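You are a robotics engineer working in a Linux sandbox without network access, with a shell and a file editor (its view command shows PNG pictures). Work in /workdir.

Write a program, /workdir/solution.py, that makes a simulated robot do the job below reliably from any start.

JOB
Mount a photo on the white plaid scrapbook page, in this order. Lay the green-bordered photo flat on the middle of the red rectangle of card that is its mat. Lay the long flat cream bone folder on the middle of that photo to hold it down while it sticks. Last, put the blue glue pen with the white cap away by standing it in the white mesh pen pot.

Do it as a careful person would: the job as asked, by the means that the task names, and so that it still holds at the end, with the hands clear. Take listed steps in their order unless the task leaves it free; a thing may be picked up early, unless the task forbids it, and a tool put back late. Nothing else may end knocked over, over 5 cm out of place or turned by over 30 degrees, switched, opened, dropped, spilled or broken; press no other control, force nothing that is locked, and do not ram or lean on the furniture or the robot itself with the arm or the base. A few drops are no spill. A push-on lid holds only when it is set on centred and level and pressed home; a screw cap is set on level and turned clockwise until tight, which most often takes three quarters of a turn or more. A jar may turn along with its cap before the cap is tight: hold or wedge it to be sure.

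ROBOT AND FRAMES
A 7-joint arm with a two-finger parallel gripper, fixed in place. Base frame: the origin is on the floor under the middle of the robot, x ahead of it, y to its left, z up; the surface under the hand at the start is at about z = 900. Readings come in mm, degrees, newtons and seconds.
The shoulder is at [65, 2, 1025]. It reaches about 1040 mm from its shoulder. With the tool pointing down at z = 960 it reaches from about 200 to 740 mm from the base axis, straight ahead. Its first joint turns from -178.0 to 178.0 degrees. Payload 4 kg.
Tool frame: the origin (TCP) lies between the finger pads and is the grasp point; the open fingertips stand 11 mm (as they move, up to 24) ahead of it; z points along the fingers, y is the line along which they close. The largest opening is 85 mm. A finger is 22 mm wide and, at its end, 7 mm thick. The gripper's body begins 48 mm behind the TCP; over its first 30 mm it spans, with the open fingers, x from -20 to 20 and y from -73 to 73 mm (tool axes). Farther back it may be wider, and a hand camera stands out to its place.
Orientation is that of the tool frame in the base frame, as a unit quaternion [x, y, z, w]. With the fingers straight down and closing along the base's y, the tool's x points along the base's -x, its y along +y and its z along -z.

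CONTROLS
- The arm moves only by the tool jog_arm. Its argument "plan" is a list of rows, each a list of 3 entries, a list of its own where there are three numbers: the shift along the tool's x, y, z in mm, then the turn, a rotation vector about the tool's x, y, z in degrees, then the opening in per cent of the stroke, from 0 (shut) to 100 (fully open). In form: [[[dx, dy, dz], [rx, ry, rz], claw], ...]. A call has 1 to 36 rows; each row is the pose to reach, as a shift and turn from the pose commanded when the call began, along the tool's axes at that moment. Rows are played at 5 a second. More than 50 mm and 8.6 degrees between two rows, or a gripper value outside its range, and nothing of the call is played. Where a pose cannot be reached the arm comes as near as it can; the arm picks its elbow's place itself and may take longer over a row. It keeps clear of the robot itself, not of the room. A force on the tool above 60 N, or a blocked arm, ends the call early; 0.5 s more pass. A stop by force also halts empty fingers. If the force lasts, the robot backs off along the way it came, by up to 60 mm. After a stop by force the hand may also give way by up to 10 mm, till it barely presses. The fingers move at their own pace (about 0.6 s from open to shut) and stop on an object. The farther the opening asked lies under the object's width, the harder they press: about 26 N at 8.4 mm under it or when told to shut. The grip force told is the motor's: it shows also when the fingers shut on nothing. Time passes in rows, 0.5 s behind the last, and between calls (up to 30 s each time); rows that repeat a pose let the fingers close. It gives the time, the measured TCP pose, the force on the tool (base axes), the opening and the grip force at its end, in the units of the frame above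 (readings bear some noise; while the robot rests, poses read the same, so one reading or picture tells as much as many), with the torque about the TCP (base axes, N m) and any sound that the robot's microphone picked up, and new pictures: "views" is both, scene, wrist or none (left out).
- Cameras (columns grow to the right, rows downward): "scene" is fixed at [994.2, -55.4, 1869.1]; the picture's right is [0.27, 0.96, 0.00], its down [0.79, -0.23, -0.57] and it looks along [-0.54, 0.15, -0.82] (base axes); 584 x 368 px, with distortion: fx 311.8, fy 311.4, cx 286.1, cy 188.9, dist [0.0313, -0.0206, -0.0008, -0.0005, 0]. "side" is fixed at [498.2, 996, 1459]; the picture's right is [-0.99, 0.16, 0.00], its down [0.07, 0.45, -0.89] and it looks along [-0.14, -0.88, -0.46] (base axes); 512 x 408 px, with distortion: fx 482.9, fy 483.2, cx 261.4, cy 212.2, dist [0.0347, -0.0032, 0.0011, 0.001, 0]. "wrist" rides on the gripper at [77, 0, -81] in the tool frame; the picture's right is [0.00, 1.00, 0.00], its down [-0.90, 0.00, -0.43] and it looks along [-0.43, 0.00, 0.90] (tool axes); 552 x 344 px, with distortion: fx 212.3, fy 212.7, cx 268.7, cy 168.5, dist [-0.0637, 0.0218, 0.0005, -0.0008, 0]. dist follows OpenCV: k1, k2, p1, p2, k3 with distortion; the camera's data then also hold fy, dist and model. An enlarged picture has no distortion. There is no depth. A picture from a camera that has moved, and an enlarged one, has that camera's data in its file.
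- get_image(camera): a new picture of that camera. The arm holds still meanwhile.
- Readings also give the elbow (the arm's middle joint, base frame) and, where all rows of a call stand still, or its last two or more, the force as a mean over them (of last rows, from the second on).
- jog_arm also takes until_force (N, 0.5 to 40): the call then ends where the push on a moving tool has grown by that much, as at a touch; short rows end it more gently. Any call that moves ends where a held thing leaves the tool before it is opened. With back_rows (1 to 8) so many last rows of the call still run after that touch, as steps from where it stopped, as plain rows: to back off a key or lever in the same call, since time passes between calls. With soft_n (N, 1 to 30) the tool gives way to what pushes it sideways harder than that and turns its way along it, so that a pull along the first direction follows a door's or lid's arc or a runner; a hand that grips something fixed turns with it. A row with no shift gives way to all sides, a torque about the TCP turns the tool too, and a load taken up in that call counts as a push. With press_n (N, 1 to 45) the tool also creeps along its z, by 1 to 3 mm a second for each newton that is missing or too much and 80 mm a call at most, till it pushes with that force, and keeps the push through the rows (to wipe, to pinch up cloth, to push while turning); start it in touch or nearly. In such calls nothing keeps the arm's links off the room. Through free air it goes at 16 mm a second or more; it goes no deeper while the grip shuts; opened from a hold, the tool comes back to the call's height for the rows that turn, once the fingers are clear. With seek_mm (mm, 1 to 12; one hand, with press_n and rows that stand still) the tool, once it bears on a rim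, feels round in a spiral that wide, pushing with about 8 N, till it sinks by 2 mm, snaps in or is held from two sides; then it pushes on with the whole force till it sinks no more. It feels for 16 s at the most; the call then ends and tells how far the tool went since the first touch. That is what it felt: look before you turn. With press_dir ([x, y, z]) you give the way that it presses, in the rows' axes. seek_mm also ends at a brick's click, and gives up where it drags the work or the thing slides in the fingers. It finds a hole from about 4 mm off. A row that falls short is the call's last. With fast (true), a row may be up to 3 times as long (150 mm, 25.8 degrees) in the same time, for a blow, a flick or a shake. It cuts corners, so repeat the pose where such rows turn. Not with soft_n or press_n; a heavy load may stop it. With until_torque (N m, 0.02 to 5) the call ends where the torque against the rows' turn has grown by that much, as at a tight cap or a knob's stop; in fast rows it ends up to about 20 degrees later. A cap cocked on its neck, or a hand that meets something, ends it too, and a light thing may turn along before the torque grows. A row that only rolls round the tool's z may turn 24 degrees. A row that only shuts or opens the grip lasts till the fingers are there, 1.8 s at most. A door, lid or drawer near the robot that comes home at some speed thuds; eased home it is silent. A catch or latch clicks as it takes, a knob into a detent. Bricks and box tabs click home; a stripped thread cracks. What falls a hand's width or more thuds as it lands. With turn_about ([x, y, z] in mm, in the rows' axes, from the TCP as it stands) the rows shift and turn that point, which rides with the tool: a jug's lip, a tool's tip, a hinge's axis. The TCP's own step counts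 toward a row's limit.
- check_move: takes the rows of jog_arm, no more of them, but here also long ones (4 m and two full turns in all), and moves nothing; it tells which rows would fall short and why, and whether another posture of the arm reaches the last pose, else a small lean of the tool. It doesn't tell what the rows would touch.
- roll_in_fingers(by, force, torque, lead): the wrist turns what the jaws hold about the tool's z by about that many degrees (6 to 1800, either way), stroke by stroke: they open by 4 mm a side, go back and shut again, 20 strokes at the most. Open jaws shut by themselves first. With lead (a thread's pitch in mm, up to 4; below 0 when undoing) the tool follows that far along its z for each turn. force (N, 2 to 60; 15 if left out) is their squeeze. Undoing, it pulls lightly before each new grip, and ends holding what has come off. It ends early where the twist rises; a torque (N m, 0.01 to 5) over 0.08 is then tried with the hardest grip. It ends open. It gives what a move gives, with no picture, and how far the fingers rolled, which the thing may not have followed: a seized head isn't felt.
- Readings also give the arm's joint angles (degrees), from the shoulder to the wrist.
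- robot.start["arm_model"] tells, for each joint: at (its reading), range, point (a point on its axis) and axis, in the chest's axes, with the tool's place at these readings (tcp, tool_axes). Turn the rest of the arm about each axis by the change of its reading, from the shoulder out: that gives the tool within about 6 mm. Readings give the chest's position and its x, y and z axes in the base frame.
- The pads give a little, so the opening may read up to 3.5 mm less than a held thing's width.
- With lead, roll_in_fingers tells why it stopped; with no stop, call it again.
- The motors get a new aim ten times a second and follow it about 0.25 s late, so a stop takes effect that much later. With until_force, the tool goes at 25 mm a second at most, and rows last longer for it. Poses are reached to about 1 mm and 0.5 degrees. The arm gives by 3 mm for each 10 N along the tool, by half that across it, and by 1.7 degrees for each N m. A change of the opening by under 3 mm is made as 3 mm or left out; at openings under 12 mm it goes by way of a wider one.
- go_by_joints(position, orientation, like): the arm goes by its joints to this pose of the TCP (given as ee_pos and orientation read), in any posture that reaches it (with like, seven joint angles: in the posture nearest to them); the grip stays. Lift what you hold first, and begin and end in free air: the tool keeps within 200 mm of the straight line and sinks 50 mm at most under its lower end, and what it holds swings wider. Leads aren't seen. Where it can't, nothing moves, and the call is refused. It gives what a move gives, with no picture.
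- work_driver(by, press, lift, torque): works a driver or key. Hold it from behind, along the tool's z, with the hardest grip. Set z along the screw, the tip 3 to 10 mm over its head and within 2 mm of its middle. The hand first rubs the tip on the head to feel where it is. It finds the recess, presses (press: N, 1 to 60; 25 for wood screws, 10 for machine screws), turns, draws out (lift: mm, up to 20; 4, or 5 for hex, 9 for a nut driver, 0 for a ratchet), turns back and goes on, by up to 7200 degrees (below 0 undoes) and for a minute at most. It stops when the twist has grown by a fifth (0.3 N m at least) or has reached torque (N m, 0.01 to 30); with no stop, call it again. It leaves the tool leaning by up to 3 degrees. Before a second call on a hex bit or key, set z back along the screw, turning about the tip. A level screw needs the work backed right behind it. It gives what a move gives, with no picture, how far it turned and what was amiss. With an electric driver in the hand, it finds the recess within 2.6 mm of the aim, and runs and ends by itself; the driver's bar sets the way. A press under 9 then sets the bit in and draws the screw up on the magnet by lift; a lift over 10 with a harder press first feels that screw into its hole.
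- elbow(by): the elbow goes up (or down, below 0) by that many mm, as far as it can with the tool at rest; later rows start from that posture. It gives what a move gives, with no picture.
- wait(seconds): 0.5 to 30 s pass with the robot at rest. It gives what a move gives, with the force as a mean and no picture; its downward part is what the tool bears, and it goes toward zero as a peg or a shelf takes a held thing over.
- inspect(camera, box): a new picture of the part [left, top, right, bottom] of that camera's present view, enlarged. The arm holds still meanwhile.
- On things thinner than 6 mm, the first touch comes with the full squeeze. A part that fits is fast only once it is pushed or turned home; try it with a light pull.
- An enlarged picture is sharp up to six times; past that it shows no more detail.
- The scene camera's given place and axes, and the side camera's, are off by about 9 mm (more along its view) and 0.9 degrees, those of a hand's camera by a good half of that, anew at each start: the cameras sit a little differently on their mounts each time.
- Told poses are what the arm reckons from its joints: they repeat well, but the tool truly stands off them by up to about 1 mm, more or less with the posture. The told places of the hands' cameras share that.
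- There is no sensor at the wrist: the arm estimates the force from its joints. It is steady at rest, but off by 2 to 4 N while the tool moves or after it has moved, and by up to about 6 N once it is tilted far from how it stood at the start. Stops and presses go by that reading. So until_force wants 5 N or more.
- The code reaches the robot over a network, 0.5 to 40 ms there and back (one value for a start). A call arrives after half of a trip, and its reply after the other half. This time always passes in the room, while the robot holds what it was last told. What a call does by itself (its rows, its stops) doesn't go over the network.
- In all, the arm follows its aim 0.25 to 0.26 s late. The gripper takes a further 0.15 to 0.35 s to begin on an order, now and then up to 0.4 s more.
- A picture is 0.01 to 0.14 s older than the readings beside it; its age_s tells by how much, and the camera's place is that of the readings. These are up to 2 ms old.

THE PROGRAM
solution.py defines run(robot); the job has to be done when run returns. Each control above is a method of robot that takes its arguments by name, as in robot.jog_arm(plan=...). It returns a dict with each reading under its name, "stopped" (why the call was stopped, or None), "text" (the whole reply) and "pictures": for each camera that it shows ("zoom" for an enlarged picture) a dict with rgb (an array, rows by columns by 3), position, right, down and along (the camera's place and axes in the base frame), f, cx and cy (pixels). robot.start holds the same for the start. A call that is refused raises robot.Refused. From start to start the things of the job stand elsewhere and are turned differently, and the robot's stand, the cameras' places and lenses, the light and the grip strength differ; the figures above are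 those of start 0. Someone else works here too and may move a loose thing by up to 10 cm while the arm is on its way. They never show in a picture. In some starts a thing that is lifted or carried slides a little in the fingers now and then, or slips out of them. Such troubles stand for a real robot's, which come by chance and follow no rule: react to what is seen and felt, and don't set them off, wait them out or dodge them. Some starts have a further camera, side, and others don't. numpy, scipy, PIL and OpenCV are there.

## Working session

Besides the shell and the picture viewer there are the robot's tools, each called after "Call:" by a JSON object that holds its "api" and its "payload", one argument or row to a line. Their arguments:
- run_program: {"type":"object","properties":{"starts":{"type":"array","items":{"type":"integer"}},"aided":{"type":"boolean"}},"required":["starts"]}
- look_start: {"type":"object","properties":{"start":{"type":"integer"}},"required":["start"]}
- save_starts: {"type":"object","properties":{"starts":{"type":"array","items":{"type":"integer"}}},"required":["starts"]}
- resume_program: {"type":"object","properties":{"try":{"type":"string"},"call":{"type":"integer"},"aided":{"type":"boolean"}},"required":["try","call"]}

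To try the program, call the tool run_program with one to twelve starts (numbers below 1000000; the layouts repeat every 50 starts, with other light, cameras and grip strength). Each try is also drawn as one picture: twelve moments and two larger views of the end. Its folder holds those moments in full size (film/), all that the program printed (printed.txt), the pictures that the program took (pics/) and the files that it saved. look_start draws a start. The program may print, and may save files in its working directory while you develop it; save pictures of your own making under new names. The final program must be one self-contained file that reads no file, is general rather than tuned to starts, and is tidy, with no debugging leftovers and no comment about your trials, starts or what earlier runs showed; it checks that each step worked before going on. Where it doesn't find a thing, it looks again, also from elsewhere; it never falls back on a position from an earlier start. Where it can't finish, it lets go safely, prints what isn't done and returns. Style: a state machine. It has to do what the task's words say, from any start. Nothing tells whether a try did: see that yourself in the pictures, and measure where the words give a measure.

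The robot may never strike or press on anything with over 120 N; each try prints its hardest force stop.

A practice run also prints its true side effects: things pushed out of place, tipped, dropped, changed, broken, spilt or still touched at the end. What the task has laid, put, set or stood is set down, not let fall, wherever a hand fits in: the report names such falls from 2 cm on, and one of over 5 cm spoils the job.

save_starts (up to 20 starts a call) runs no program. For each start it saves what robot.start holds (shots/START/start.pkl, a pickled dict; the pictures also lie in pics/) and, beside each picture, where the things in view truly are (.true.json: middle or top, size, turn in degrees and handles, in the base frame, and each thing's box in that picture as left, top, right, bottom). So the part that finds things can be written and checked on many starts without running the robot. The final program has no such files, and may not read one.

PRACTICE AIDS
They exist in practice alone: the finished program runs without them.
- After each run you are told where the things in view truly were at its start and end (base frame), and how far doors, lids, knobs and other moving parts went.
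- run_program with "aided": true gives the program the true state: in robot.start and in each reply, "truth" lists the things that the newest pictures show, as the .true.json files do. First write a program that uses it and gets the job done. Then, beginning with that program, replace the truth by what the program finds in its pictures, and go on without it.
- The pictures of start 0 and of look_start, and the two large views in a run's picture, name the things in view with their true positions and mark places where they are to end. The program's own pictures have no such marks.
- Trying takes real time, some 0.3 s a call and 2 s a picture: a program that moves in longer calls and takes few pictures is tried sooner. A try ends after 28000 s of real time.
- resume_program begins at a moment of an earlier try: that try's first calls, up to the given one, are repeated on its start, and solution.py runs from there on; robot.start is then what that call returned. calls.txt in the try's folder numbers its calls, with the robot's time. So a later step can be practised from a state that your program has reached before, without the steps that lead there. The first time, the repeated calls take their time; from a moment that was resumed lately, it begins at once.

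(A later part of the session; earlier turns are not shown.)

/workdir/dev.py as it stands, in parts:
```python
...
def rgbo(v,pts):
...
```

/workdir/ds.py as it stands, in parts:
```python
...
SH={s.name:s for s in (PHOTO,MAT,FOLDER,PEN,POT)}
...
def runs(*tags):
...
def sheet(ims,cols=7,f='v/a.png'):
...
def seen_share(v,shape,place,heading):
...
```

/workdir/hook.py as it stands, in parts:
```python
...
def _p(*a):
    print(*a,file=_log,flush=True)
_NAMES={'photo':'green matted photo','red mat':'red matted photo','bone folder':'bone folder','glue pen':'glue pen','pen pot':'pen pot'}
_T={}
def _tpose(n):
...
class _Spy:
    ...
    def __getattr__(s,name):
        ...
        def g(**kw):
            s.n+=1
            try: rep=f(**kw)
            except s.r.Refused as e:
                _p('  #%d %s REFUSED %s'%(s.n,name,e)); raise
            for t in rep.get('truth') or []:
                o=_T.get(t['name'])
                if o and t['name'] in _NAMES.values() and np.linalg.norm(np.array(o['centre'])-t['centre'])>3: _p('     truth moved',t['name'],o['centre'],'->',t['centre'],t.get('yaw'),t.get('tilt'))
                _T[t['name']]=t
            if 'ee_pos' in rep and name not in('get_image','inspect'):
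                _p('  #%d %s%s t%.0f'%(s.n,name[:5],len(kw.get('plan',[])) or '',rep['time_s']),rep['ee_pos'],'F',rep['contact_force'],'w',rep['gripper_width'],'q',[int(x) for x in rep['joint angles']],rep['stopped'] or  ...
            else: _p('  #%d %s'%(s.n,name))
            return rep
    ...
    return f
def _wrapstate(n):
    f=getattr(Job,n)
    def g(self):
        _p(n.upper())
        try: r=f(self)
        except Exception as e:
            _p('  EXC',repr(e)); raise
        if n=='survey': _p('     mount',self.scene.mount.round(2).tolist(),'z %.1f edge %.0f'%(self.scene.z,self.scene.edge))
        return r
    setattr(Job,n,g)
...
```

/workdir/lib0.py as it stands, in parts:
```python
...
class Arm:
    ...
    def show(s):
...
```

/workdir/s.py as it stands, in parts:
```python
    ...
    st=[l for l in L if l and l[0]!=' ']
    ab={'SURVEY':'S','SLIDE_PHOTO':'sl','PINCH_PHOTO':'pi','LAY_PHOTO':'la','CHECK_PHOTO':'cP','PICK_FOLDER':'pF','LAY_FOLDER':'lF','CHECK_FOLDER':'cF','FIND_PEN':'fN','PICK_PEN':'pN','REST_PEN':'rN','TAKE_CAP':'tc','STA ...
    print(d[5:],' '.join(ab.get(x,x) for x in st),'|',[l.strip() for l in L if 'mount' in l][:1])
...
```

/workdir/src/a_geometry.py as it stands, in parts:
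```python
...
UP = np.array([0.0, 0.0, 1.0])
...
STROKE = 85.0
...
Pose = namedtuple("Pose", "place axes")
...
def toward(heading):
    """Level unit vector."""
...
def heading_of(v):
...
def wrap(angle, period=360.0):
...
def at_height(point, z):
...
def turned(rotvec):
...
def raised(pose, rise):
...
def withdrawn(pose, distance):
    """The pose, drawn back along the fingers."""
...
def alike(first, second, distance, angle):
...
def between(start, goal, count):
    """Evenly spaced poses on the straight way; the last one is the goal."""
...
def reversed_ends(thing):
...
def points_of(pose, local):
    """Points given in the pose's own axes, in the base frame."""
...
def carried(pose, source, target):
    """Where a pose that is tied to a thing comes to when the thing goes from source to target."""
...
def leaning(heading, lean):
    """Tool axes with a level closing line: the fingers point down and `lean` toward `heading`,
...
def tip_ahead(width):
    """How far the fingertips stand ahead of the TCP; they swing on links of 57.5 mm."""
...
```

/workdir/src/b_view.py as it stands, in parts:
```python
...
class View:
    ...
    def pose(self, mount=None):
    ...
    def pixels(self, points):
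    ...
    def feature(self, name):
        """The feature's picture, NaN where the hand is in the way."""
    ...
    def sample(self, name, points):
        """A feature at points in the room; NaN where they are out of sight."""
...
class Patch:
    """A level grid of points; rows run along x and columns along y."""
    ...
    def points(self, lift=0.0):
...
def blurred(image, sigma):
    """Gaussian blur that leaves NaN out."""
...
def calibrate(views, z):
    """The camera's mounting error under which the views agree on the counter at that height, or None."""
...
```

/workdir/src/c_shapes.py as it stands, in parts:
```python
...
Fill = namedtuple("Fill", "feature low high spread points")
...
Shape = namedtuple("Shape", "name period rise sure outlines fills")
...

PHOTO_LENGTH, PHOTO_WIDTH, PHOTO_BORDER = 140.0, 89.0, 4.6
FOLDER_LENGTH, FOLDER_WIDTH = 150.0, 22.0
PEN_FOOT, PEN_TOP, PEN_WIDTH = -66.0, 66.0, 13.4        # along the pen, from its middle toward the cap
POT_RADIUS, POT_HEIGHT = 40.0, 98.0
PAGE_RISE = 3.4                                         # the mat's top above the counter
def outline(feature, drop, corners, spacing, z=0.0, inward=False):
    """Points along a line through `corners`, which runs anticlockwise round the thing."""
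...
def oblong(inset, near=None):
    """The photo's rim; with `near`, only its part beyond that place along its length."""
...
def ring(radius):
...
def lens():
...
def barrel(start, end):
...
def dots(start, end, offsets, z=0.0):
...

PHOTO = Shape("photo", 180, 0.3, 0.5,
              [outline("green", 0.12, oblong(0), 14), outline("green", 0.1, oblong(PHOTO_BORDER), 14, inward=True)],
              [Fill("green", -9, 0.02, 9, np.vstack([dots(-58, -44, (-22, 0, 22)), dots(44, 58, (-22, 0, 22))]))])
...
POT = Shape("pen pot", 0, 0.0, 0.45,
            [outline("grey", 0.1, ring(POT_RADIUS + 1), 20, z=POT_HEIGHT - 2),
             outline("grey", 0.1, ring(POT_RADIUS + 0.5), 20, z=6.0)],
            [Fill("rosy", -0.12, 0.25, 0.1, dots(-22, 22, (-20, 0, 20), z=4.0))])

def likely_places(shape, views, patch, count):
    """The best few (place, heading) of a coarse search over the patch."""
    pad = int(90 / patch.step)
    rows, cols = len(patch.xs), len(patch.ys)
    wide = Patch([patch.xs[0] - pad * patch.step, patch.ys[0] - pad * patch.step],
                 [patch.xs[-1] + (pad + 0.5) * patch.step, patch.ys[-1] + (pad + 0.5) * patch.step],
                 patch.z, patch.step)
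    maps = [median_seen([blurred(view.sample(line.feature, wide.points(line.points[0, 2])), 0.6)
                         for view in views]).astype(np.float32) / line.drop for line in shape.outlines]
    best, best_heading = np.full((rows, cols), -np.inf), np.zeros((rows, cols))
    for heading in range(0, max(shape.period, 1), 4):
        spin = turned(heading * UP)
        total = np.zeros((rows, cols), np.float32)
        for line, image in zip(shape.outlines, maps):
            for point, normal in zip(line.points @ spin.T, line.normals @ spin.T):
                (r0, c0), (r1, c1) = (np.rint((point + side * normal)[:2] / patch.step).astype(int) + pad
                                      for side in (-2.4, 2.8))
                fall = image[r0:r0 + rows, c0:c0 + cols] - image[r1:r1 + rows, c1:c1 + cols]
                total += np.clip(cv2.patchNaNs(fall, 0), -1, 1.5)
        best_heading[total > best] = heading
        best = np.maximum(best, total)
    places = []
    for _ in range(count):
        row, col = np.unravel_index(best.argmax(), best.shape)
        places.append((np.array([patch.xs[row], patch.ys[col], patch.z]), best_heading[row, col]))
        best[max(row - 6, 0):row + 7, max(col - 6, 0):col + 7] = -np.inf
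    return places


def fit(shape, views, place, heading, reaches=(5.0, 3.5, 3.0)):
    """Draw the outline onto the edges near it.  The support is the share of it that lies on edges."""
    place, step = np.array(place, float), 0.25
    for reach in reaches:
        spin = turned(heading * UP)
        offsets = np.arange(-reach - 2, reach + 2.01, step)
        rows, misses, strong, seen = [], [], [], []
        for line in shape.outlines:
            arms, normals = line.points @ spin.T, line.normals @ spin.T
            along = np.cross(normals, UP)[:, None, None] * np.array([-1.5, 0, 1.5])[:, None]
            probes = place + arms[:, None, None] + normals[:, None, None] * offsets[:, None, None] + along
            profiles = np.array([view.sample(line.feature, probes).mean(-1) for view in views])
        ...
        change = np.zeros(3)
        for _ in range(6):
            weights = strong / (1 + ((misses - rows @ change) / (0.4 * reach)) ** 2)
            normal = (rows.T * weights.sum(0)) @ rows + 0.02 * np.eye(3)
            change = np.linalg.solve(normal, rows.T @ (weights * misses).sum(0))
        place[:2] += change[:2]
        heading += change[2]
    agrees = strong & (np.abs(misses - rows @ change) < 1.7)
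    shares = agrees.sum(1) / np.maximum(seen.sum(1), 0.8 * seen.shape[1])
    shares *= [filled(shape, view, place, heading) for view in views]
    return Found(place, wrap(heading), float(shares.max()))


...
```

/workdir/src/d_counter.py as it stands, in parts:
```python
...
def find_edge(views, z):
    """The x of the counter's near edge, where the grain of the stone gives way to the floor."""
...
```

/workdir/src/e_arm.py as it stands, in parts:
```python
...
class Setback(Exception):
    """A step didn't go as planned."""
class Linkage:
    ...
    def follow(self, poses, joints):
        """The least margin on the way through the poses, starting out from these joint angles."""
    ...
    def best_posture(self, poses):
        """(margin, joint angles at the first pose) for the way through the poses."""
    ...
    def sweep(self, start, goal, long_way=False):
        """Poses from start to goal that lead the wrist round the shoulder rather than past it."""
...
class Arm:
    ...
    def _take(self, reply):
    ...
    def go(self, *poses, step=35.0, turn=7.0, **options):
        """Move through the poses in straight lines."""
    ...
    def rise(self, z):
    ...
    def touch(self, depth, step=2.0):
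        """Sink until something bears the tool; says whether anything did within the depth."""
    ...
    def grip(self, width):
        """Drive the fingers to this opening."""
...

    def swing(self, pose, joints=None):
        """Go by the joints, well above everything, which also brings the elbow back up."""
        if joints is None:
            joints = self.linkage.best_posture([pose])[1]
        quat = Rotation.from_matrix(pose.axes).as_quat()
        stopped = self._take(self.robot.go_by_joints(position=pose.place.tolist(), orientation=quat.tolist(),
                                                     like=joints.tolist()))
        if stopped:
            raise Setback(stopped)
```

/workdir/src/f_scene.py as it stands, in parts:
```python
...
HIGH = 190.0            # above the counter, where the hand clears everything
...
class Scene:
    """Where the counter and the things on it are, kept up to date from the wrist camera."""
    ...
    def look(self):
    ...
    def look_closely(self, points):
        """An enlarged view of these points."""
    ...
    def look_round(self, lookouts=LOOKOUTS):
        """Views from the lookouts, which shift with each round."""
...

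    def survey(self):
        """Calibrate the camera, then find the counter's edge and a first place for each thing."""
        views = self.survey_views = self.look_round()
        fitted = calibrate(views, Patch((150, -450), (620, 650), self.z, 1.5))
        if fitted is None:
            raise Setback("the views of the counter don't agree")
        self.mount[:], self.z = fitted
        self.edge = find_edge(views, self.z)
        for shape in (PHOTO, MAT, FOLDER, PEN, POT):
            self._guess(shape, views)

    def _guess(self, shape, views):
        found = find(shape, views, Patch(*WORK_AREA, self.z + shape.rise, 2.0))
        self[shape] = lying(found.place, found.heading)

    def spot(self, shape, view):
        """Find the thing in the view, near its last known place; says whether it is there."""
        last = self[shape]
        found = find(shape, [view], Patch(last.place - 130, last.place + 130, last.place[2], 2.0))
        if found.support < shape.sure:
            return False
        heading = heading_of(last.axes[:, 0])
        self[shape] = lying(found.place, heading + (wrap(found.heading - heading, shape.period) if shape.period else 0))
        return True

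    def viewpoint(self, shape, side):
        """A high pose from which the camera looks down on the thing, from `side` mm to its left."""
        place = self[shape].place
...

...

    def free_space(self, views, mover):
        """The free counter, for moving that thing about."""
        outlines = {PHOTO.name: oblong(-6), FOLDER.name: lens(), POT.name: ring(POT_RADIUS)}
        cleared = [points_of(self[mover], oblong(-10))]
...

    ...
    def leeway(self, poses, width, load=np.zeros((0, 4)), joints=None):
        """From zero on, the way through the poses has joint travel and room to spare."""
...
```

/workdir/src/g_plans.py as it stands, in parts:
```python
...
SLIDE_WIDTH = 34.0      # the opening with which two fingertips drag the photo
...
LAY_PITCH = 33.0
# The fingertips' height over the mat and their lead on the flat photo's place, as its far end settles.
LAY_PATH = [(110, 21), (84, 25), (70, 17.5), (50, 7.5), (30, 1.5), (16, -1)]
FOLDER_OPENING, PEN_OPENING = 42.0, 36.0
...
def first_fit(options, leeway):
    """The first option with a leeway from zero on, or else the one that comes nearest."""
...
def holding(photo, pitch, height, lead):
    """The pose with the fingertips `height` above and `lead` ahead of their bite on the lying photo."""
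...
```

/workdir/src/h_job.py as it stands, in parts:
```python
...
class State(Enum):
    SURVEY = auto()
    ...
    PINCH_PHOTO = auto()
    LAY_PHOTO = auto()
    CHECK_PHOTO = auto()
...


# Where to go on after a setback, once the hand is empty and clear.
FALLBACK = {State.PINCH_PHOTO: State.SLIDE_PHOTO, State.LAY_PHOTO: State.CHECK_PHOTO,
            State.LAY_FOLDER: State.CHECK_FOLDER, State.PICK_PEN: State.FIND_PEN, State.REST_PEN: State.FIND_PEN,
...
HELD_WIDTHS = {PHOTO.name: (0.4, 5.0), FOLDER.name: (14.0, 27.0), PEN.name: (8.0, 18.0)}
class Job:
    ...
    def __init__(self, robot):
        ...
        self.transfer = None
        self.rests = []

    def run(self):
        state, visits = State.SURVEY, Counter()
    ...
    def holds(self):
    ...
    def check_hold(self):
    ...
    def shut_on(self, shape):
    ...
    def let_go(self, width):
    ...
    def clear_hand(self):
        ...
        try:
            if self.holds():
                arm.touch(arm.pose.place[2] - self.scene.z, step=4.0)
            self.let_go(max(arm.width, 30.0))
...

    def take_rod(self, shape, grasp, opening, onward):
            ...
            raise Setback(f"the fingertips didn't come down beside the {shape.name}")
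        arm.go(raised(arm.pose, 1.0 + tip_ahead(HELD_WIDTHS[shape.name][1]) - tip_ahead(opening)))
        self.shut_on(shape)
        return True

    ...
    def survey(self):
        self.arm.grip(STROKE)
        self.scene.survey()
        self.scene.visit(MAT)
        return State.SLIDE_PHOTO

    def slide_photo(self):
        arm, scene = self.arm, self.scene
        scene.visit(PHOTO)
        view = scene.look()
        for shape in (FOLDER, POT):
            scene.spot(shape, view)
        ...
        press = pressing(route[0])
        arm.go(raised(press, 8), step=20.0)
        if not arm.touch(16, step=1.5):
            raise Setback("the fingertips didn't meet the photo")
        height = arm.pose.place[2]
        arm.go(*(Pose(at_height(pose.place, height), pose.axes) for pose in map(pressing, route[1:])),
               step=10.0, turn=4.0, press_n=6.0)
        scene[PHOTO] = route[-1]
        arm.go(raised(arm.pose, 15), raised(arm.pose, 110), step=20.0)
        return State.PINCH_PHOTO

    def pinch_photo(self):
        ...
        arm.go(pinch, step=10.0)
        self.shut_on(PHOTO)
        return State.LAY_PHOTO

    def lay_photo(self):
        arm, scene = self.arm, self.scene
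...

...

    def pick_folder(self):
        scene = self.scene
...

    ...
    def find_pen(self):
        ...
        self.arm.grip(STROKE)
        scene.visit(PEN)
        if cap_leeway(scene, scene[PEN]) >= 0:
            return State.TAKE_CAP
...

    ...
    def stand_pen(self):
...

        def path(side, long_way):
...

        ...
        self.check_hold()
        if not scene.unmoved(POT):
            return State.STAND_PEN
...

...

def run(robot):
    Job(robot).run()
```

View /workdir/v/a.png

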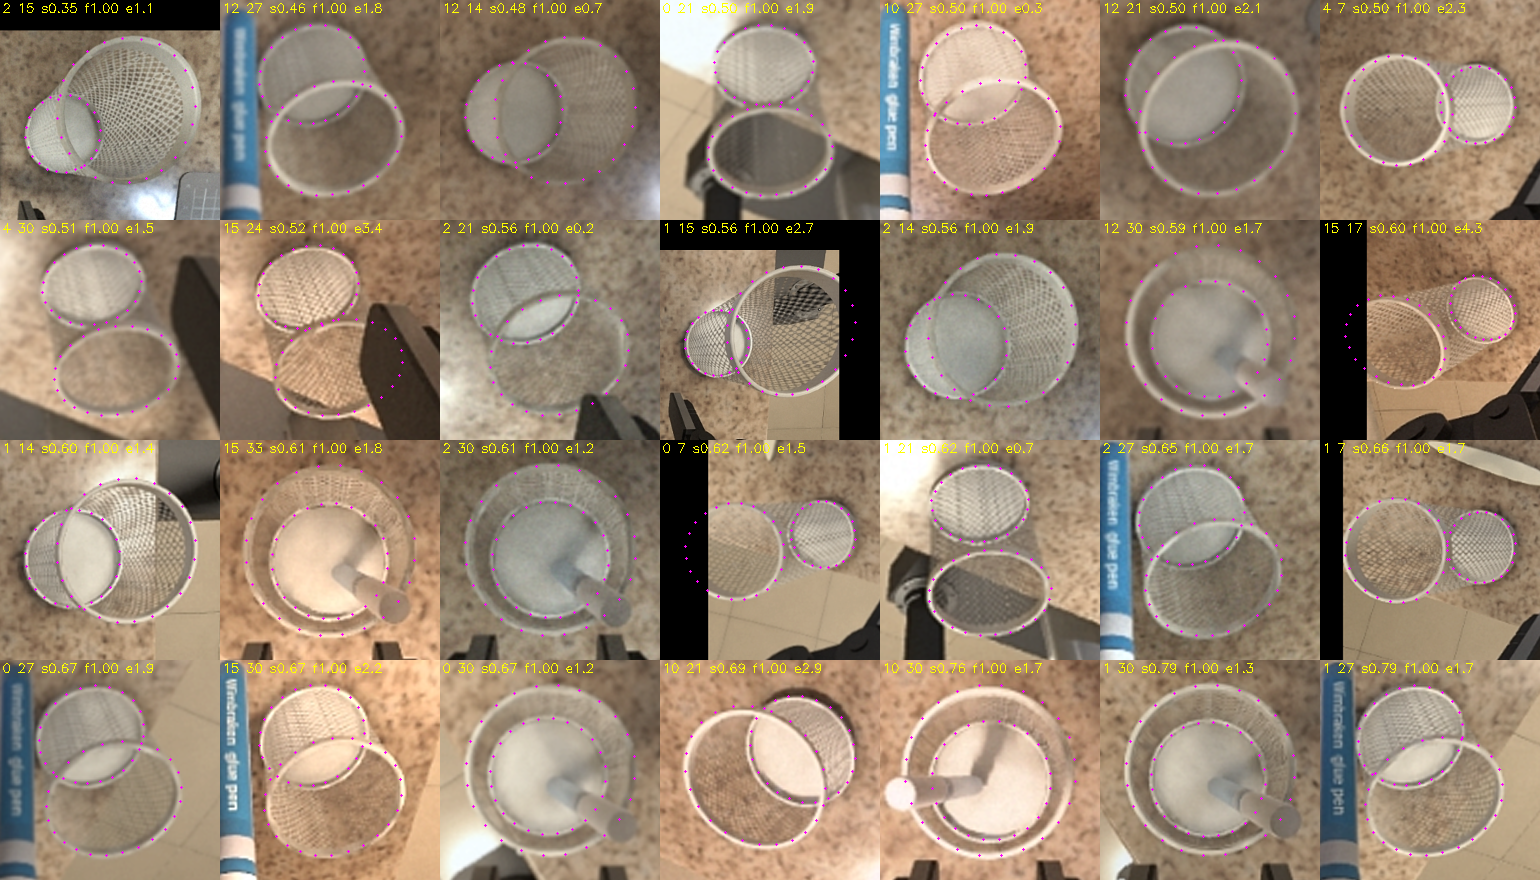

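```bash
cd /workdir; cat > t6.py <<'E'
from ds import *
np.set_printoptions(linewidth=200,precision=2,suppress=True)
offs=np.arange(-8,6.1,1.0)
acc={}
for d,V,obs in runs('009','010'):
    for i,n,p,h in obs:
        S=SH[n]
        if n not in('pen pot','photo'): continue
        p=at_height(p,900+(0 if n=='pen pot' else .3+3.4*(p[0]>600)))
        if seen_share(V[i],S,p,h)<0.7: continue
        f=fit(S,[V[i]],p,h)
        lines=S.outlines if n=='pen pot' else S.outlines[:1]
        for k,l in enumerate(lines):
            R=turned(f.heading*UP); P=f.place+l.points@R.T; N=l.normals@R.T
            for ft in (['grey','light','white','rosy','blue'] if n=='pen pot' else ['green','rosy','light']):
                pr=V[i].sample(ft,P[:,None]+N[:,None]*offs[:,None]); acc.setdefault((n,k,ft),[]).append(pr-pr[:,-1:])
print(offs)
for k,v in acc.items():
    v=np.vstack(v); print(k); print('   ',np.nanmedian(v,0)); q=np.nanpercentile(v,[20,80],axis=0); print('   ',q[0] if abs(q[0]).max()<abs(q[1]).max() else q[1])
E
python t6.py
```

```text
[-8. -7. -6. -5. -4. -3. -2. -1.  0.  1.  2.  3.  4.  5.  6.]
('photo', 0, 'green')
    [-0.13 -0.05  0.04  0.12  0.22  0.33  0.38  0.32  0.21  0.1   0.04  0.01  0.    0.    0.  ]
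    [-0.36 -0.25 -0.07  0.05  0.11  0.18  0.2   0.15  0.08  0.03  0.   -0.01 -0.01 -0.01  0.  ]
('photo', 0, 'rosy')
    [ 0.15  0.07 -0.02 -0.12 -0.23 -0.35 -0.42 -0.36 -0.22 -0.11 -0.04 -0.01 -0.   -0.    0.  ]
    [ 0.37  0.28  0.1  -0.03 -0.11 -0.2  -0.24 -0.17 -0.09 -0.03  0.    0.01  0.01  0.01  0.  ]
('photo', 0, 'light')
    [-0.62 -0.45 -0.07  0.15  0.09 -0.07 -0.14 -0.14 -0.08 -0.    0.01  0.01  0.    0.    0.  ]
    [-0.14 -0.06  0.13  0.36  0.27  0.09  0.01  0.    0.04  0.07  0.08  0.06  0.05  0.02  0.  ]
('pen pot', 0, 'grey')
    [0.08 0.08 0.1  0.12 0.14 0.21 0.3  0.33 0.24 0.1  0.03 0.01 0.   0.   0.  ]
    [-0.05 -0.04 -0.04 -0.03 -0.    0.07  0.13  0.14  0.08 -0.01 -0.05 -0.06 -0.05 -0.03  0.  ]
('pen pot', 0, 'light')
    [ 0.04  0.04  0.04  0.06  0.1   0.15  0.23  0.26  0.18  0.06  0.01  0.   -0.   -0.    0.  ]
    [-0.15 -0.14 -0.16 -0.15 -0.12 -0.04  0.07  0.1   0.04 -0.04 -0.06 -0.06 -0.05 -0.03  0.  ]
('pen pot', 0, 'white')
    [ 0.05  0.06  0.06  0.09  0.13  0.19  0.29  0.32  0.23  0.08  0.01  0.01 -0.   -0.    0.  ]
    [-0.12 -0.12 -0.13 -0.12 -0.08 -0.    0.11  0.13  0.06 -0.04 -0.06 -0.07 -0.05 -0.03  0.  ]
('pen pot', 0, 'rosy')
    [-0.03 -0.03 -0.03 -0.04 -0.04 -0.05 -0.06 -0.06 -0.05 -0.03 -0.01 -0.   -0.    0.    0.  ]
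    [ 0.    0.   -0.   -0.   -0.   -0.01 -0.02 -0.02 -0.01 -0.    0.01  0.01  0.01  0.01  0.  ]
('pen pot', 0, 'blue')
    [0.06 0.06 0.06 0.07 0.09 0.11 0.13 0.13 0.1  0.05 0.02 0.01 0.   0.   0.  ]
    [-0.    0.    0.    0.    0.01  0.01  0.03  0.03  0.02 -0.   -0.02 -0.02 -0.02 -0.01  0.  ]
('pen pot', 1, 'grey')
    [0.4  0.39 0.37 0.35 0.32 0.28 0.29 0.31 0.3  0.23 0.12 0.04 0.01 0.   0.  ]
    [ 0.17  0.15  0.14  0.1   0.08  0.07  0.06  0.07  0.09  0.06 -0.   -0.04 -0.04 -0.03  0.  ]
('pen pot', 1, 'light')
    [ 0.35  0.34  0.31  0.28  0.25  0.22  0.22  0.26  0.25  0.18  0.09  0.01 -0.01 -0.01  0.  ]
    [ 0.14  0.12  0.09  0.06  0.03 -0.01 -0.    0.03  0.06  0.03 -0.03 -0.07 -0.06 -0.04  0.  ]
('pen pot', 1, 'white')
    [ 0.42  0.41  0.38  0.36  0.32  0.28  0.29  0.33  0.32  0.23  0.11  0.02 -0.   -0.01  0.  ]
    [ 0.18  0.16  0.13  0.09  0.05  0.02  0.02  0.06  0.09  0.05 -0.03 -0.06 -0.06 -0.04  0.  ]
('pen pot', 1, 'rosy')
    [-0.07 -0.07 -0.07 -0.07 -0.07 -0.06 -0.06 -0.06 -0.06 -0.05 -0.03 -0.02 -0.01 -0.    0.  ]
    [-0.03 -0.03 -0.03 -0.03 -0.03 -0.03 -0.03 -0.03 -0.02 -0.02 -0.01  0.    0.    0.    0.  ]
('pen pot', 1, 'blue')
    [0.14 0.14 0.13 0.13 0.13 0.12 0.12 0.12 0.11 0.09 0.06 0.03 0.01 0.   0.  ]
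    [ 0.06  0.06  0.06  0.05  0.05  0.05  0.05  0.05  0.05  0.04  0.01 -0.   -0.01 -0.01  0.  ]
```

```bash
cd /workdir; cat > t7.py <<'E'
from ds import *
np.set_printoptions(linewidth=200,precision=2,suppress=True)
def evaluate(S,data,false_every=3):
    tr=[];fa=[];er=[]
    for d,V,obs in data:
        for k,(i,n,p,h) in enumerate(o for o in obs if o[1]==S.name):
            z=900+{'photo':.3+3.4*(p[0]>600),'red mat':3.4,'bone folder':3.7*(p[0]>600),'glue pen':6.7+2*(p[0]>600),'pen pot':0}[n]
            p=at_height(p,z)
            if seen_share(V[i],S,p,h)<0.75: continue
            f=fit(S,[V[i]],p+[1.5,-1,0],h+1); tr.append(f.support); er.append(np.linalg.norm(f.place-p))
        p0=[o for o in obs if o[1]==S.name]
        for j in range(0,len(V),false_every):
            v=V[j]; c=v.told_place+v.told_axes[:,2]*((900-v.told_place[2])/min(v.told_axes[2,2],-.5))
            P=Patch(c[:2]-170,c[:2]+170,900+S.rise,2.0)
            for pl,h in likely_places(S,[v],P,4):
                f=fit(S,[v],pl,h)
                if all(np.linalg.norm((f.place-o[2])[:2])>45 for o in p0): fa.append((round(f.support,2),d[5:],j,f.place[:2].round().tolist()))
    fa.sort(reverse=True)
    print(S.name,len(tr),'true',np.percentile(tr,[0,10,50]),'err',np.percentile(er,[50,100]),'false',fa[:3])
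if __name__=='__main__':
    data=list(runs('009','010'))[:5]
    evaluate(POT,data)
    evaluate(POT._replace(outlines=[outline("grey",0.07,ring(41.7),20,z=96),outline("grey",0.08,ring(42.2),20,z=6.)]),data)
    evaluate(POT._replace(outlines=[outline("grey",0.07,ring(41.7),20,z=96),outline("blue",0.04,ring(42.4),20,z=6.)]),data)
    evaluate(PHOTO,data,6)
    evaluate(PHOTO._replace(outlines=[outline("green",0.08,oblong(0),14),outline("green",0.06,oblong(4.3),14,inward=True)]),data,6)
    evaluate(PHOTO._replace(outlines=[outline("green",0.08,oblong(0),14),outline("light",0.1,oblong(6.5),14,inward=True)]),data,6)
E
time python t7.py
```

```text
pen pot 21 true [0.44 0.49 0.61] err [1.74 3.84] false [(0.44, '010_start10', 18, [703.0, -255.0]), (0.38, '010_start15', 21, [700.0, -261.0]), (0.36, '009_start0', 18, [700.0, -163.0])]
pen pot 20 true [0.5  0.71 0.89] err [1.78 3.17] false [(0.45, '010_start1', 6, [206.0, 82.0]), (0.43, '010_start15', 24, [324.0, 348.0]), (0.42, '009_start0', 3, [324.0, 351.0])]
pen pot 20 true [0.58 0.71 0.88] err [1.73 4.86] false [(0.4, '010_start15', 3, [331.0, 330.0]), (0.36, '009_start0', 6, [255.0, 81.0]), (0.35, '010_start1', 0, [370.0, -223.0])]
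photo 25 true [0.5  0.57 0.71] err [1.27 2.65] false [(0.34, '010_start15', 30, [345.0, 277.0]), (0.34, '010_start15', 30, [344.0, 264.0]), (0.34, '010_start12', 12, [781.0, 72.0])]
photo 25 true [0.51 0.54 0.65] err [1.23 2.67] false [(0.37, '010_start15', 30, [345.0, 277.0]), (0.35, '010_start15', 30, [401.0, 277.0]), (0.34, '010_start15', 30, [344.0, 264.0])]
photo 25 true [0.71 0.8  0.87] err [1.15 2.44] false [(0.4, '010_start10', 18, [670.0, -3.0]), (0.4, '010_start1', 18, [726.0, -115.0]), (0.4, '010_start1', 18, [671.0, -135.0])]
real	0m31.736s
user	0m30.356s
sys	0m1.568s
```

```bash
cd /workdir; python - <<'E'
s=open('/workdir/src/c_shapes.py').read()
a=s.index('PHOTO = Shape'); b=s.index('def likely_places')
s=s[:a]+'''PHOTO = Shape("photo", 180, 0.3, 0.56,
              [outline("green", 0.08, oblong(0), 14), outline("light", 0.1, oblong(PHOTO_BORDER), 14, inward=True)],
              [Fill("green", -9, 0.02, 9, np.vstack([dots(-58, -44, (-22, 0, 22)), dots(44, 58, (-22, 0, 22))]))])
PHOTO_END = PHOTO._replace(outlines=[outline("green", 0.08, oblong(0, near=25), 5)], fills=[])
MAT = Shape("red mat", 180, PAGE_RISE, 0.75, [outline("red", 0.2, oblong(0), 10)],
            [Fill("red", 0.2, 9, 0.3, dots(-60, 60, (-35, 0, 35)))])
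FOLDER = Shape("bone folder", 360, 0.0, 0.75, [outline("pale", 0.13, lens(), 8, z=4.0)],
               [Fill("rosy", -0.12, 0.25, 0.05, dots(-62, 52, (-2.5, 2.5), z=6.0))])
PEN = Shape("glue pen", 360, 8.0, 0.7,
            [outline("blue", 0.25, barrel(PEN_FOOT, 8.5), 6), outline("white", 0.12, barrel(21.5, PEN_TOP), 9)],
            [Fill("blue", 0.15, 9, 9, dots(PEN_FOOT + 4, 5, (-2.5, 2.5))),
             Fill("blue", -0.6, 0.3, 0.15, dots(26, PEN_TOP - 4, (-2, 2)))])
POT = Shape("pen pot", 0, 0.0, 0.52,
            [outline("grey", 0.07, ring(POT_RADIUS - 0.3), 20, z=POT_HEIGHT - 2),
             outline("blue", 0.04, ring(POT_RADIUS + 0.4), 20, z=6.0)],
            [Fill("rosy", -0.12, 0.25, 0.1, dots(-22, 22, (-20, 0, 20), z=4.0))])


'''+s[b:]
s=s.replace('140.0, 89.0, 4.6','140.0, 89.0, 6.5').replace('POT_RADIUS, POT_HEIGHT = 40.0, 98.0','POT_RADIUS, POT_HEIGHT = 42.0, 98.0')
open('/workdir/src/c_shapes.py','w').write(s)
s=open('/workdir/src/f_scene.py').read().replace('POT_RADIUS + 1)','POT_RADIUS)'); open('/workdir/src/f_scene.py','w').write(s)
E
cat > t8.py <<'E'
from ds import *
np.set_printoptions(linewidth=200,precision=1,suppress=True)
ims=[]
for d,V,obs in runs('009','010'):
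    L=[i for i,v in enumerate(V) if v.state=='LAY_PHOTO']
    i0,_,mp,mh=[o for o in obs if o[1]=='red mat'][0]; mp=at_height(mp,903.4)
    i1,_,pp,ph=[o for o in obs if o[1]=='photo' and o[0]>L[-1]][0]; pp=at_height(pp,903.7); ph=26+wrap(ph-26,180)
    R=turned(mh*UP)
    top=fit(MAT,[V[i0]],mp,mh); f=fit(MAT,[V[L[0]]],mp,mh)
    print(d[5:],'mat top',((top.place-mp)@R)[:2],'prelay',((f.place-mp)@R)[:2],'%.1f s%.2f'%(f.heading-mh,f.support),'| photo final',((pp-mp)@R)[:2],'%.1f'%(ph-mh),end=' ')
    for i in L[1:]:
        g=fit(PHOTO_END,[V[i]],at_height(mp,904.2),mh,(9,5,3.5,3)); print('| seen-final',((g.place-pp)@R)[:2],'%.1f s%.2f'%(g.heading-ph,g.support),end='')
    print()
    x,y=np.meshgrid(np.arange(-40,100,.5),np.arange(-70,70,.5),indexing='ij'); G=at_height(mp,904.2)+np.stack([x,y,0*x],-1)@R.T
    ims.append(rgbo(V[L[2]],G))
sheet(ims,4)
E
python t8.py
```

```text
009_start0 mat top [-0.6 -0.5] prelay [-1.8 -1.4] -0.3 s0.93 | photo final [-2.2 -2.2] -0.2 | seen-final [-8.3 -0.9] -0.1 s0.47| seen-final [-9.2 -1.7] 0.0 s0.48
010_start1 mat top [0.2 0.3] prelay [-1.7  0.2] -0.1 s0.98 | photo final [-4.  -1.4] -0.6 | seen-final [-3.7  0.4] 0.5 s1.00| seen-final [-4.1  0.3] 0.4 s1.00
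010_start10 mat top [-1.5  1.2] prelay [-1.9  1.5] -0.1 s0.98 | photo final [-2.2 -2.2] 0.4 | seen-final [-6.7  1.3] -0.1 s0.80| seen-final [-7.1  1.1] 0.0 s1.00
010_start12 mat top [ 0.2 -0.6] prelay [-1.  -0.9] -0.1 s0.93 | photo final [-0.4 -0.9] 0.4 | seen-final [-4.1 -0.9] 0.5 s0.50| seen-final [-6.  -1.5] 0.6 s1.00
010_start15 mat top [-0.9  1.4] prelay [-1.9  1.7] 0.0 s0.98 | photo final [-2.2 -0. ] 0.0 | seen-final [-6.2  0.3] 0.7 s0.69| seen-final [-5.5  1. ] -0.1 s1.00
010_start2 mat top [0.6 0.5] prelay [0.2 0.8] -0.2 s0.95 | photo final [-1.3 -0.5] 0.8 | seen-final [-1.1  0.2] 0.6 s0.86| seen-final [-2.9  0.2] 0.6 s1.00
010_start4 mat top [ 1.1 -0.3] prelay [-0.1 -1.4] -0.0 s0.98 | photo final [ 0.9 -0.4] 1.3 | seen-final [-2.3 -1.7] 0.6 s0.57| seen-final [-4.6 -1.2] -0.3 s1.00
```

View /workdir/v/a.png

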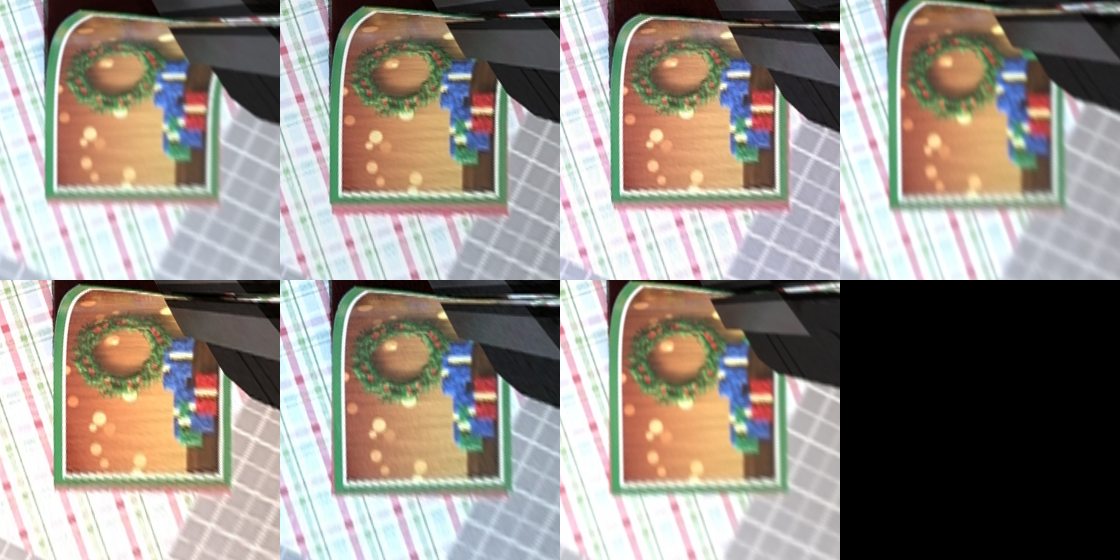

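```bash
cd /workdir; python - <<'E'
def sub(f,*pairs):
    s=open(f).read()
    for a,b in pairs:
        assert s.count(a)==1,(f,a,s.count(a))
        s=s.replace(a,b)
    open(f,'w').write(s)
def cut(f,a,b,new):
    s=open(f).read(); i=s.index(a); j=s.index(b,i) if b else len(s); open(f,'w').write(s[:i]+new+s[j:])
open('/workdir/ed.py','w').write('''def sub(f,*pairs):
    s=open(f).read()
    for a,b in pairs:
        assert s.count(a)==1,(f,a,s.count(a))
        s=s.replace(a,b)
    open(f,'w').write(s)
def cut(f,a,b,new):
    s=open(f).read(); i=s.index(a); j=s.index(b,i) if b else len(s); open(f,'w').write(s[:i]+new+s[j:])
''')
sub('src/c_shapes.py',
 ('def fit(shape, views, place, heading, reaches=(5.0, 3.5, 3.0)):\n    """Draw the outline onto the edges near it.  The support is the share of it that lies on edges."""',
  'def fit(shape, views, place, heading, in_sight=0.8):\n    """Draw the outline onto the edges near it.  The support is the share of it that lies on edges,\n    of which at least `in_sight` is expected to show."""'),
 ('for reach in reaches:','for reach in (5.0, 3.5, 3.0):'),
 ('0.8 * seen.shape[1]','in_sight * seen.shape[1]'),
 ('PHOTO_END = PHOTO._replace(outlines=[outline("green", 0.08, oblong(0, near=25), 5)], fills=[])',
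  'PHOTO_END = Shape("end of the photo", 360, 0.8, 0.6, [outline("green", 0.08, oblong(0, near=25), 5)], [])'))
cut('src/e_arm.py','    def swing(self',None,'''    def swing(self, pose, joints=None):
        """Go from one high pose to another by the joints, which also brings the elbow back up."""
        linkage = self.linkage
        if joints is None:
            joints = linkage.best_posture([pose])[1]
        quat = Rotation.from_matrix(pose.axes).as_quat()
        try:
            stopped = self._take(self.robot.go_by_joints(position=pose.place.tolist(), orientation=quat.tolist(),
                                                         like=joints.tolist()))
        except self.robot.Refused:
            paths = [linkage.sweep(self.pose, pose, long_way) for long_way in (False, True)]
            self.go(*max(paths, key=lambda path: linkage.follow(path, self.joints)))
        else:
            if stopped:
                raise Setback(stopped)
''')
cut('src/f_scene.py','    def survey(self)','    def _guess','''    def survey(self):
        """Calibrate the camera, then find the counter's edge and a first place for each thing."""
        views = self.survey_views = self.look_round()
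        self.set_height(self.z)
        for shape in (PHOTO, MAT, FOLDER, PEN, POT):
            self._guess(shape, views)

    def set_height(self, z):
        """Take the counter to be at this height, and calibrate the camera on it."""
        mount = calibrate(self.survey_views, z)
        if mount is None:
            raise Setback("the views of the counter don't agree")
        self.things = {name: raised(pose, z - self.z) for name, pose in self.things.items()}
        self.mount[:], self.z = mount, z
        self.edge = find_edge(self.survey_views, z)

''')
cut('src/f_scene.py','    def viewpoint(self','    def free_space','''    def viewpoint(self, shape, offset):
        """A high pose from which the camera looks down on the thing, from `offset` beside it."""
        place = at_height(self[shape].place, self.z + HIGH) + offset
        azimuth = heading_of(place - self.arm.linkage.shoulder)
        poses = [Pose(place + (30 - 3.2 * lean) * toward(azimuth), leaning(azimuth, lean))
                 for lean in (25, 15, 35, 5, 45, -5, -15)]
        return first_fit(poses, lambda pose: self.arm.linkage.best_posture([pose])[0] - 8)

    def look_at(self, shape, offset=0.0):
        self.arm.rise(self.z + HIGH)
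        self.arm.grip(STROKE)
        self.arm.swing(self.viewpoint(shape, offset))
        return self.look()

    def visit(self, shape):
        """Go and see the thing from above, and search for it if it isn't where it was.  Returns the view."""
        for side in (0, 70, -70):
            view = self.look_at(shape, side * toward(90))
            if self.spot(shape, view):
                return view
            if side > 0:
                self._guess(shape, self.look_round())
        raise Setback(f"the {shape.name} isn't to be seen")

    def unmoved(self, shape):
        """Look from here; says whether the thing, and the pot, are still about where the plan has them."""
        before, pot = self[shape], self[POT]
        view = self.look()
        if not self.spot(shape, view):
            self.visit(shape)
            return False
        if shape is not POT:
            self.spot(POT, view)
        return alike(before, self[shape], 12.0, 8.0) and alike(pot, self[POT], 12.0, 8.0)

    def confirm(self, shape):
        """A last look, with the hand at the thing and hiding part of it."""
        thing = self[shape]
        found = fit(shape, [self.look()], thing.place, heading_of(thing.axes[:, 0]), in_sight=0.3)
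        if found.support < 0.8 * shape.sure:
            raise Setback(f"the {shape.name} is no longer where it was")

    def shows_pen_in_pot(self, view):
        """Whether the blue of the barrel shows within the pot's outline."""
        pot = self[POT].place
        rings = np.vstack([pot + line.points for line in POT.outlines])
        inside = np.zeros(view.hidden.shape, np.uint8)
        cv2.fillConvexPoly(inside, cv2.convexHull(view.pixels(rings).astype(np.int32)), 1)
        blue = blurred(view.feature("blue"), 1.0)[inside > 0]
        blue = blue[np.isfinite(blue)]
        return len(blue) > 0 and np.mean(blue > np.median(blue) + 0.3) > 0.015

''')
sub('src/g_plans.py',('[(110, 21), (84, 25), (70, 17.5), (50, 7.5), (30, 1.5), (16, -1)]','[(110, 22), (84, 26), (70, 19), (50, 9), (30, 3), (16, 0.5)]\nRELEASE_CREEP = 5.0     # how much farther the photo\'s end lies after the release than it seems before'))
sub('src/h_job.py',
 ('''            if self.holds():
                arm.touch''','''            if self.held:
                last = self.scene[self.held]
                self.scene[self.held] = Pose(at_height(arm.pose.place, last.place[2]), last.axes)
            if self.holds():
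                arm.touch'''),
 ('''        arm.go(raised(arm.pose, 1.0 + tip_ahead(HELD_WIDTHS[shape.name][1]) - tip_ahead(opening)))
''','''        arm.go(raised(arm.pose, 0.5 + tip_ahead(HELD_WIDTHS[shape.name][1]) - tip_ahead(opening)))
        scene.confirm(shape)
'''),
 ('''        scene.visit(PHOTO)
        view = scene.look()
''','''        view = scene.visit(PHOTO)
'''),
 ('''        arm.go(raised(press, 8), step=20.0)
        if not arm.touch(16, step=1.5):
            raise Setback("the fingertips didn't meet the photo")
        height = arm.pose.place[2]
''','''        arm.go(raised(press, 12), step=20.0)
        if not arm.touch(30, step=1.5):
            raise Setback("the fingertips didn't meet the photo")
        scene.confirm(PHOTO)
        height = arm.pose.place[2]
'''),
 ('''        scene[PHOTO] = route[-1]
        arm.go(raised(arm.pose, 15), raised(arm.pose, 110), step=20.0)
''','''        felt = arm.pose.place[2] - tip_ahead(SLIDE_WIDTH) - 0.8
        scene[PHOTO] = route[-1]
        arm.go(raised(arm.pose, 15), raised(arm.pose, 110), step=20.0)
        if abs(felt - scene.z) > 1.0:
            scene.set_height(felt)
'''))
cut('src/h_job.py','    def lay_photo','    def pick_folder','''    def carry_photo(self):
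        arm, scene = self.arm, self.scene
        lifted = holding(scene[PHOTO], 22, 110, 15)
        arm.go(holding(scene[PHOTO], 8, 40, 3), lifted, step=15.0, turn=4.0)
        self.check_hold()
        mat = scene[MAT] = min(scene[MAT], reversed_ends(scene[MAT]), key=lambda pose: -pose.axes[0, 0])
        above = holding(mat, LAY_PITCH, *LAY_PATH[0])
        middle = between(lifted, above, 2)[0]
        routes = [between(lifted, via, 6) + between(via, above, 6)
                  for via in (Pose(middle.place, turned(swerve * UP) @ middle.axes) for swerve in range(0, 91, 15))]
        arm.go(*first_fit(routes, lambda route: scene.leeway(route, 0, joints=arm.joints) - 4), step=25.0)
        self.check_hold()
        mat_before = scene[MAT]
        if scene.spot(MAT, scene.look()) and alike(mat_before, scene[MAT], 4.0, 3.0):
            scene[MAT] = mat_before
        return State.LAY_PHOTO

    def lay_photo(self):
        arm, scene = self.arm, self.scene
        mat = aim = scene[MAT]
        wanted = Pose(points_of(mat, [-RELEASE_CREEP, 0, PHOTO_END.rise]), mat.axes)
        for _ in range(4):
            arm.go(*(holding(aim, LAY_PITCH, *stage) for stage in LAY_PATH), step=8.0)
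            self.check_hold()
            scene[PHOTO_END] = wanted
            view = scene.look_closely(points_of(mat, list(product((-40, 105), (-85, 85)))))
            if not scene.spot(PHOTO_END, view, 45) or alike(scene[PHOTO_END], wanted, 4.5, 2.5):
                break
            arm.go(*(holding(aim, LAY_PITCH, *stage) for stage in LAY_PATH[::-1]), step=12.0)
            aim = carried(aim, scene[PHOTO_END], wanted)
        self.let_go(12.0)
        scene[PHOTO] = raised(mat, PHOTO.rise)
        arm.go(Pose(arm.pose.place - 38 * aim.axes[:, 0], arm.pose.axes), step=8.0)
        return State.CHECK_PHOTO

    def check_photo(self):
        scene = self.scene
        scene.visit(PHOTO)
        if not alike(scene[PHOTO], scene[MAT], 40.0, 180.0):
            return State.SLIDE_PHOTO
        del self.to_do[PHOTO.name]
        return State.PICK_FOLDER

''')
sub('src/f_scene.py',('def spot(self, shape, view):','def spot(self, shape, view, reach=130):'),('last.place - 130, last.place + 130','last.place - reach, last.place + reach'))
sub('src/h_job.py',('''        self.shut_on(PHOTO)
        return State.LAY_PHOTO''','''        self.shut_on(PHOTO)
        return State.CARRY_PHOTO'''),('    LAY_PHOTO = auto()','    CARRY_PHOTO = auto()\n    LAY_PHOTO = auto()'),
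 ('State.LAY_PHOTO: State.CHECK_PHOTO,','State.CARRY_PHOTO: State.CHECK_PHOTO, State.LAY_PHOTO: State.CHECK_PHOTO,'),
 ('''        self.arm.grip(STROKE)
        scene.visit(FOLDER)
        scene.spot(PHOTO, scene.look())
''','''        scene.spot(PHOTO, scene.visit(FOLDER))
'''),('''        self.arm.grip(STROKE)
        scene.visit(PEN)
''','''        scene.visit(PEN)
'''))
cut('src/h_job.py','        if not scene.unmoved(POT):','def run(robot)','''        pot = scene[POT]
        if not scene.spot(POT, scene.look()):
            raise Setback("the pen pot isn't to be seen")
        if not alike(pot, scene[POT], 12.0, 8.0):
            return State.STAND_PEN
        above, release = path(side, False)[-2:]
        arm.go(above, step=20.0)
        self.check_hold()
        if not arm.touch(135, step=4.0) or arm.pose.place[2] > release.place[2] + 15:
            raise Setback("the pen didn't come down on the pot's floor")
        scene.look()
        self.let_go(30.0)
        self.pen_side = side
        arm.go(withdrawn(arm.pose, 45), step=10.0)
        return State.CHECK_PEN

    def check_pen(self):
        scene = self.scene
        for turn in (180, 60, -60):
            view = scene.look_at(POT, 110 * toward(self.pen_side + turn))
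            if scene.spot(POT, view) and scene.shows_pen_in_pot(view):
                del self.to_do[PEN.name]
                return State.DONE
        return State.FIND_PEN


''')
sub('src/h_job.py',('        self.rests = []\n','        self.rests = []\n        self.pen_side = 0.0\n'))
sub('hook.py',("if o and t['name'] in _NAMES.values() and np.linalg.norm(np.array(o['centre'])-t['centre'])>3:","if o and t['name'] in _NAMES.values() and np.linalg.norm(np.array(o['centre'])-t['centre'])>(0.5 if t['name'].startswith('red') else 3):"),
 ("_NAMES={'photo'","_NAMES={'end of the photo':'green matted photo','photo'"),
 ("def _wrapstate",'''_confirm=Scene.confirm
def _c(self,shape):
    global fit
    real=fit
    def spy(*a,**k):
        f=real(*a,**k); t=_tpose(shape.name)
        _p('     confirm',shape.name,np.round(f.place,1).tolist(),'%.1f s%.2f'%(f.heading,f.support),'err %.1f %.1f %.1f'%(*(f.place-t[0])[:2],wrap(f.heading-t[1],shape.period or 1e-3)) if t else '')
        return f
    fit=spy
    try: _confirm(self,shape)
    finally: fit=real
Scene.confirm=_c
def _wrapstate'''))
sub('s.py',("'LAY_PHOTO':'la'","'CARRY_PHOTO':'ca','LAY_PHOTO':'la'"))
E
./build.sh dev; grep -A12 -m1 "^PICK_FOLDER" runs/010_start4/log.txt | cut -c1-150
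```

```text
1341 solution.py
PICK_FOLDER
  #40 go_by t92 [677.6, -84.6, 1087.3] F [0.8, 1.7, 1.5] w 85.2 q [-12, 42, -2, 37, -6, 94, 54]  
  #41 get_image
     find bone folder 1 [755.6, -150.3, 896.9] 47.1 s0.57 err 583.6 -186.3 142.1
  #42 go_by t96 [631.1, -75.5, 1087.8] F [0.1, -0.6, 0.4] w 85.2 q [-7, 18, 0, 81, 0, 55, 0]  
  #43 get_image
     find bone folder 1 [692.1, -69.9, 896.9] 43.9 s0.54 err 520.1 -105.9 138.9
  #44 go_by t97 [640.4, -5.9, 1087.5] F [-0.3, -0.1, -0.6] w 85.2 q [1, 19, 0, 79, 3, 56, -10]  
  #45 get_image
     find bone folder 1 [643.4, -120.1, 896.9] -132.3 s0.62 err 471.4 -156.1 -37.3
  #46 go_by t101 [274.4, -126.8, 1127.2] F [0.3, -0.5, 0.9] w 85.2 q [-28, -9, 2, 99, 0, 89, -59]  
  #47 get_image
  #48 go_by t104 [374.4, 24.0, 1147.5] F [-0.7, 0.5, -0.1] w 85.2 q [-7, 0, -12, 87, 0, 92, -4]  
```

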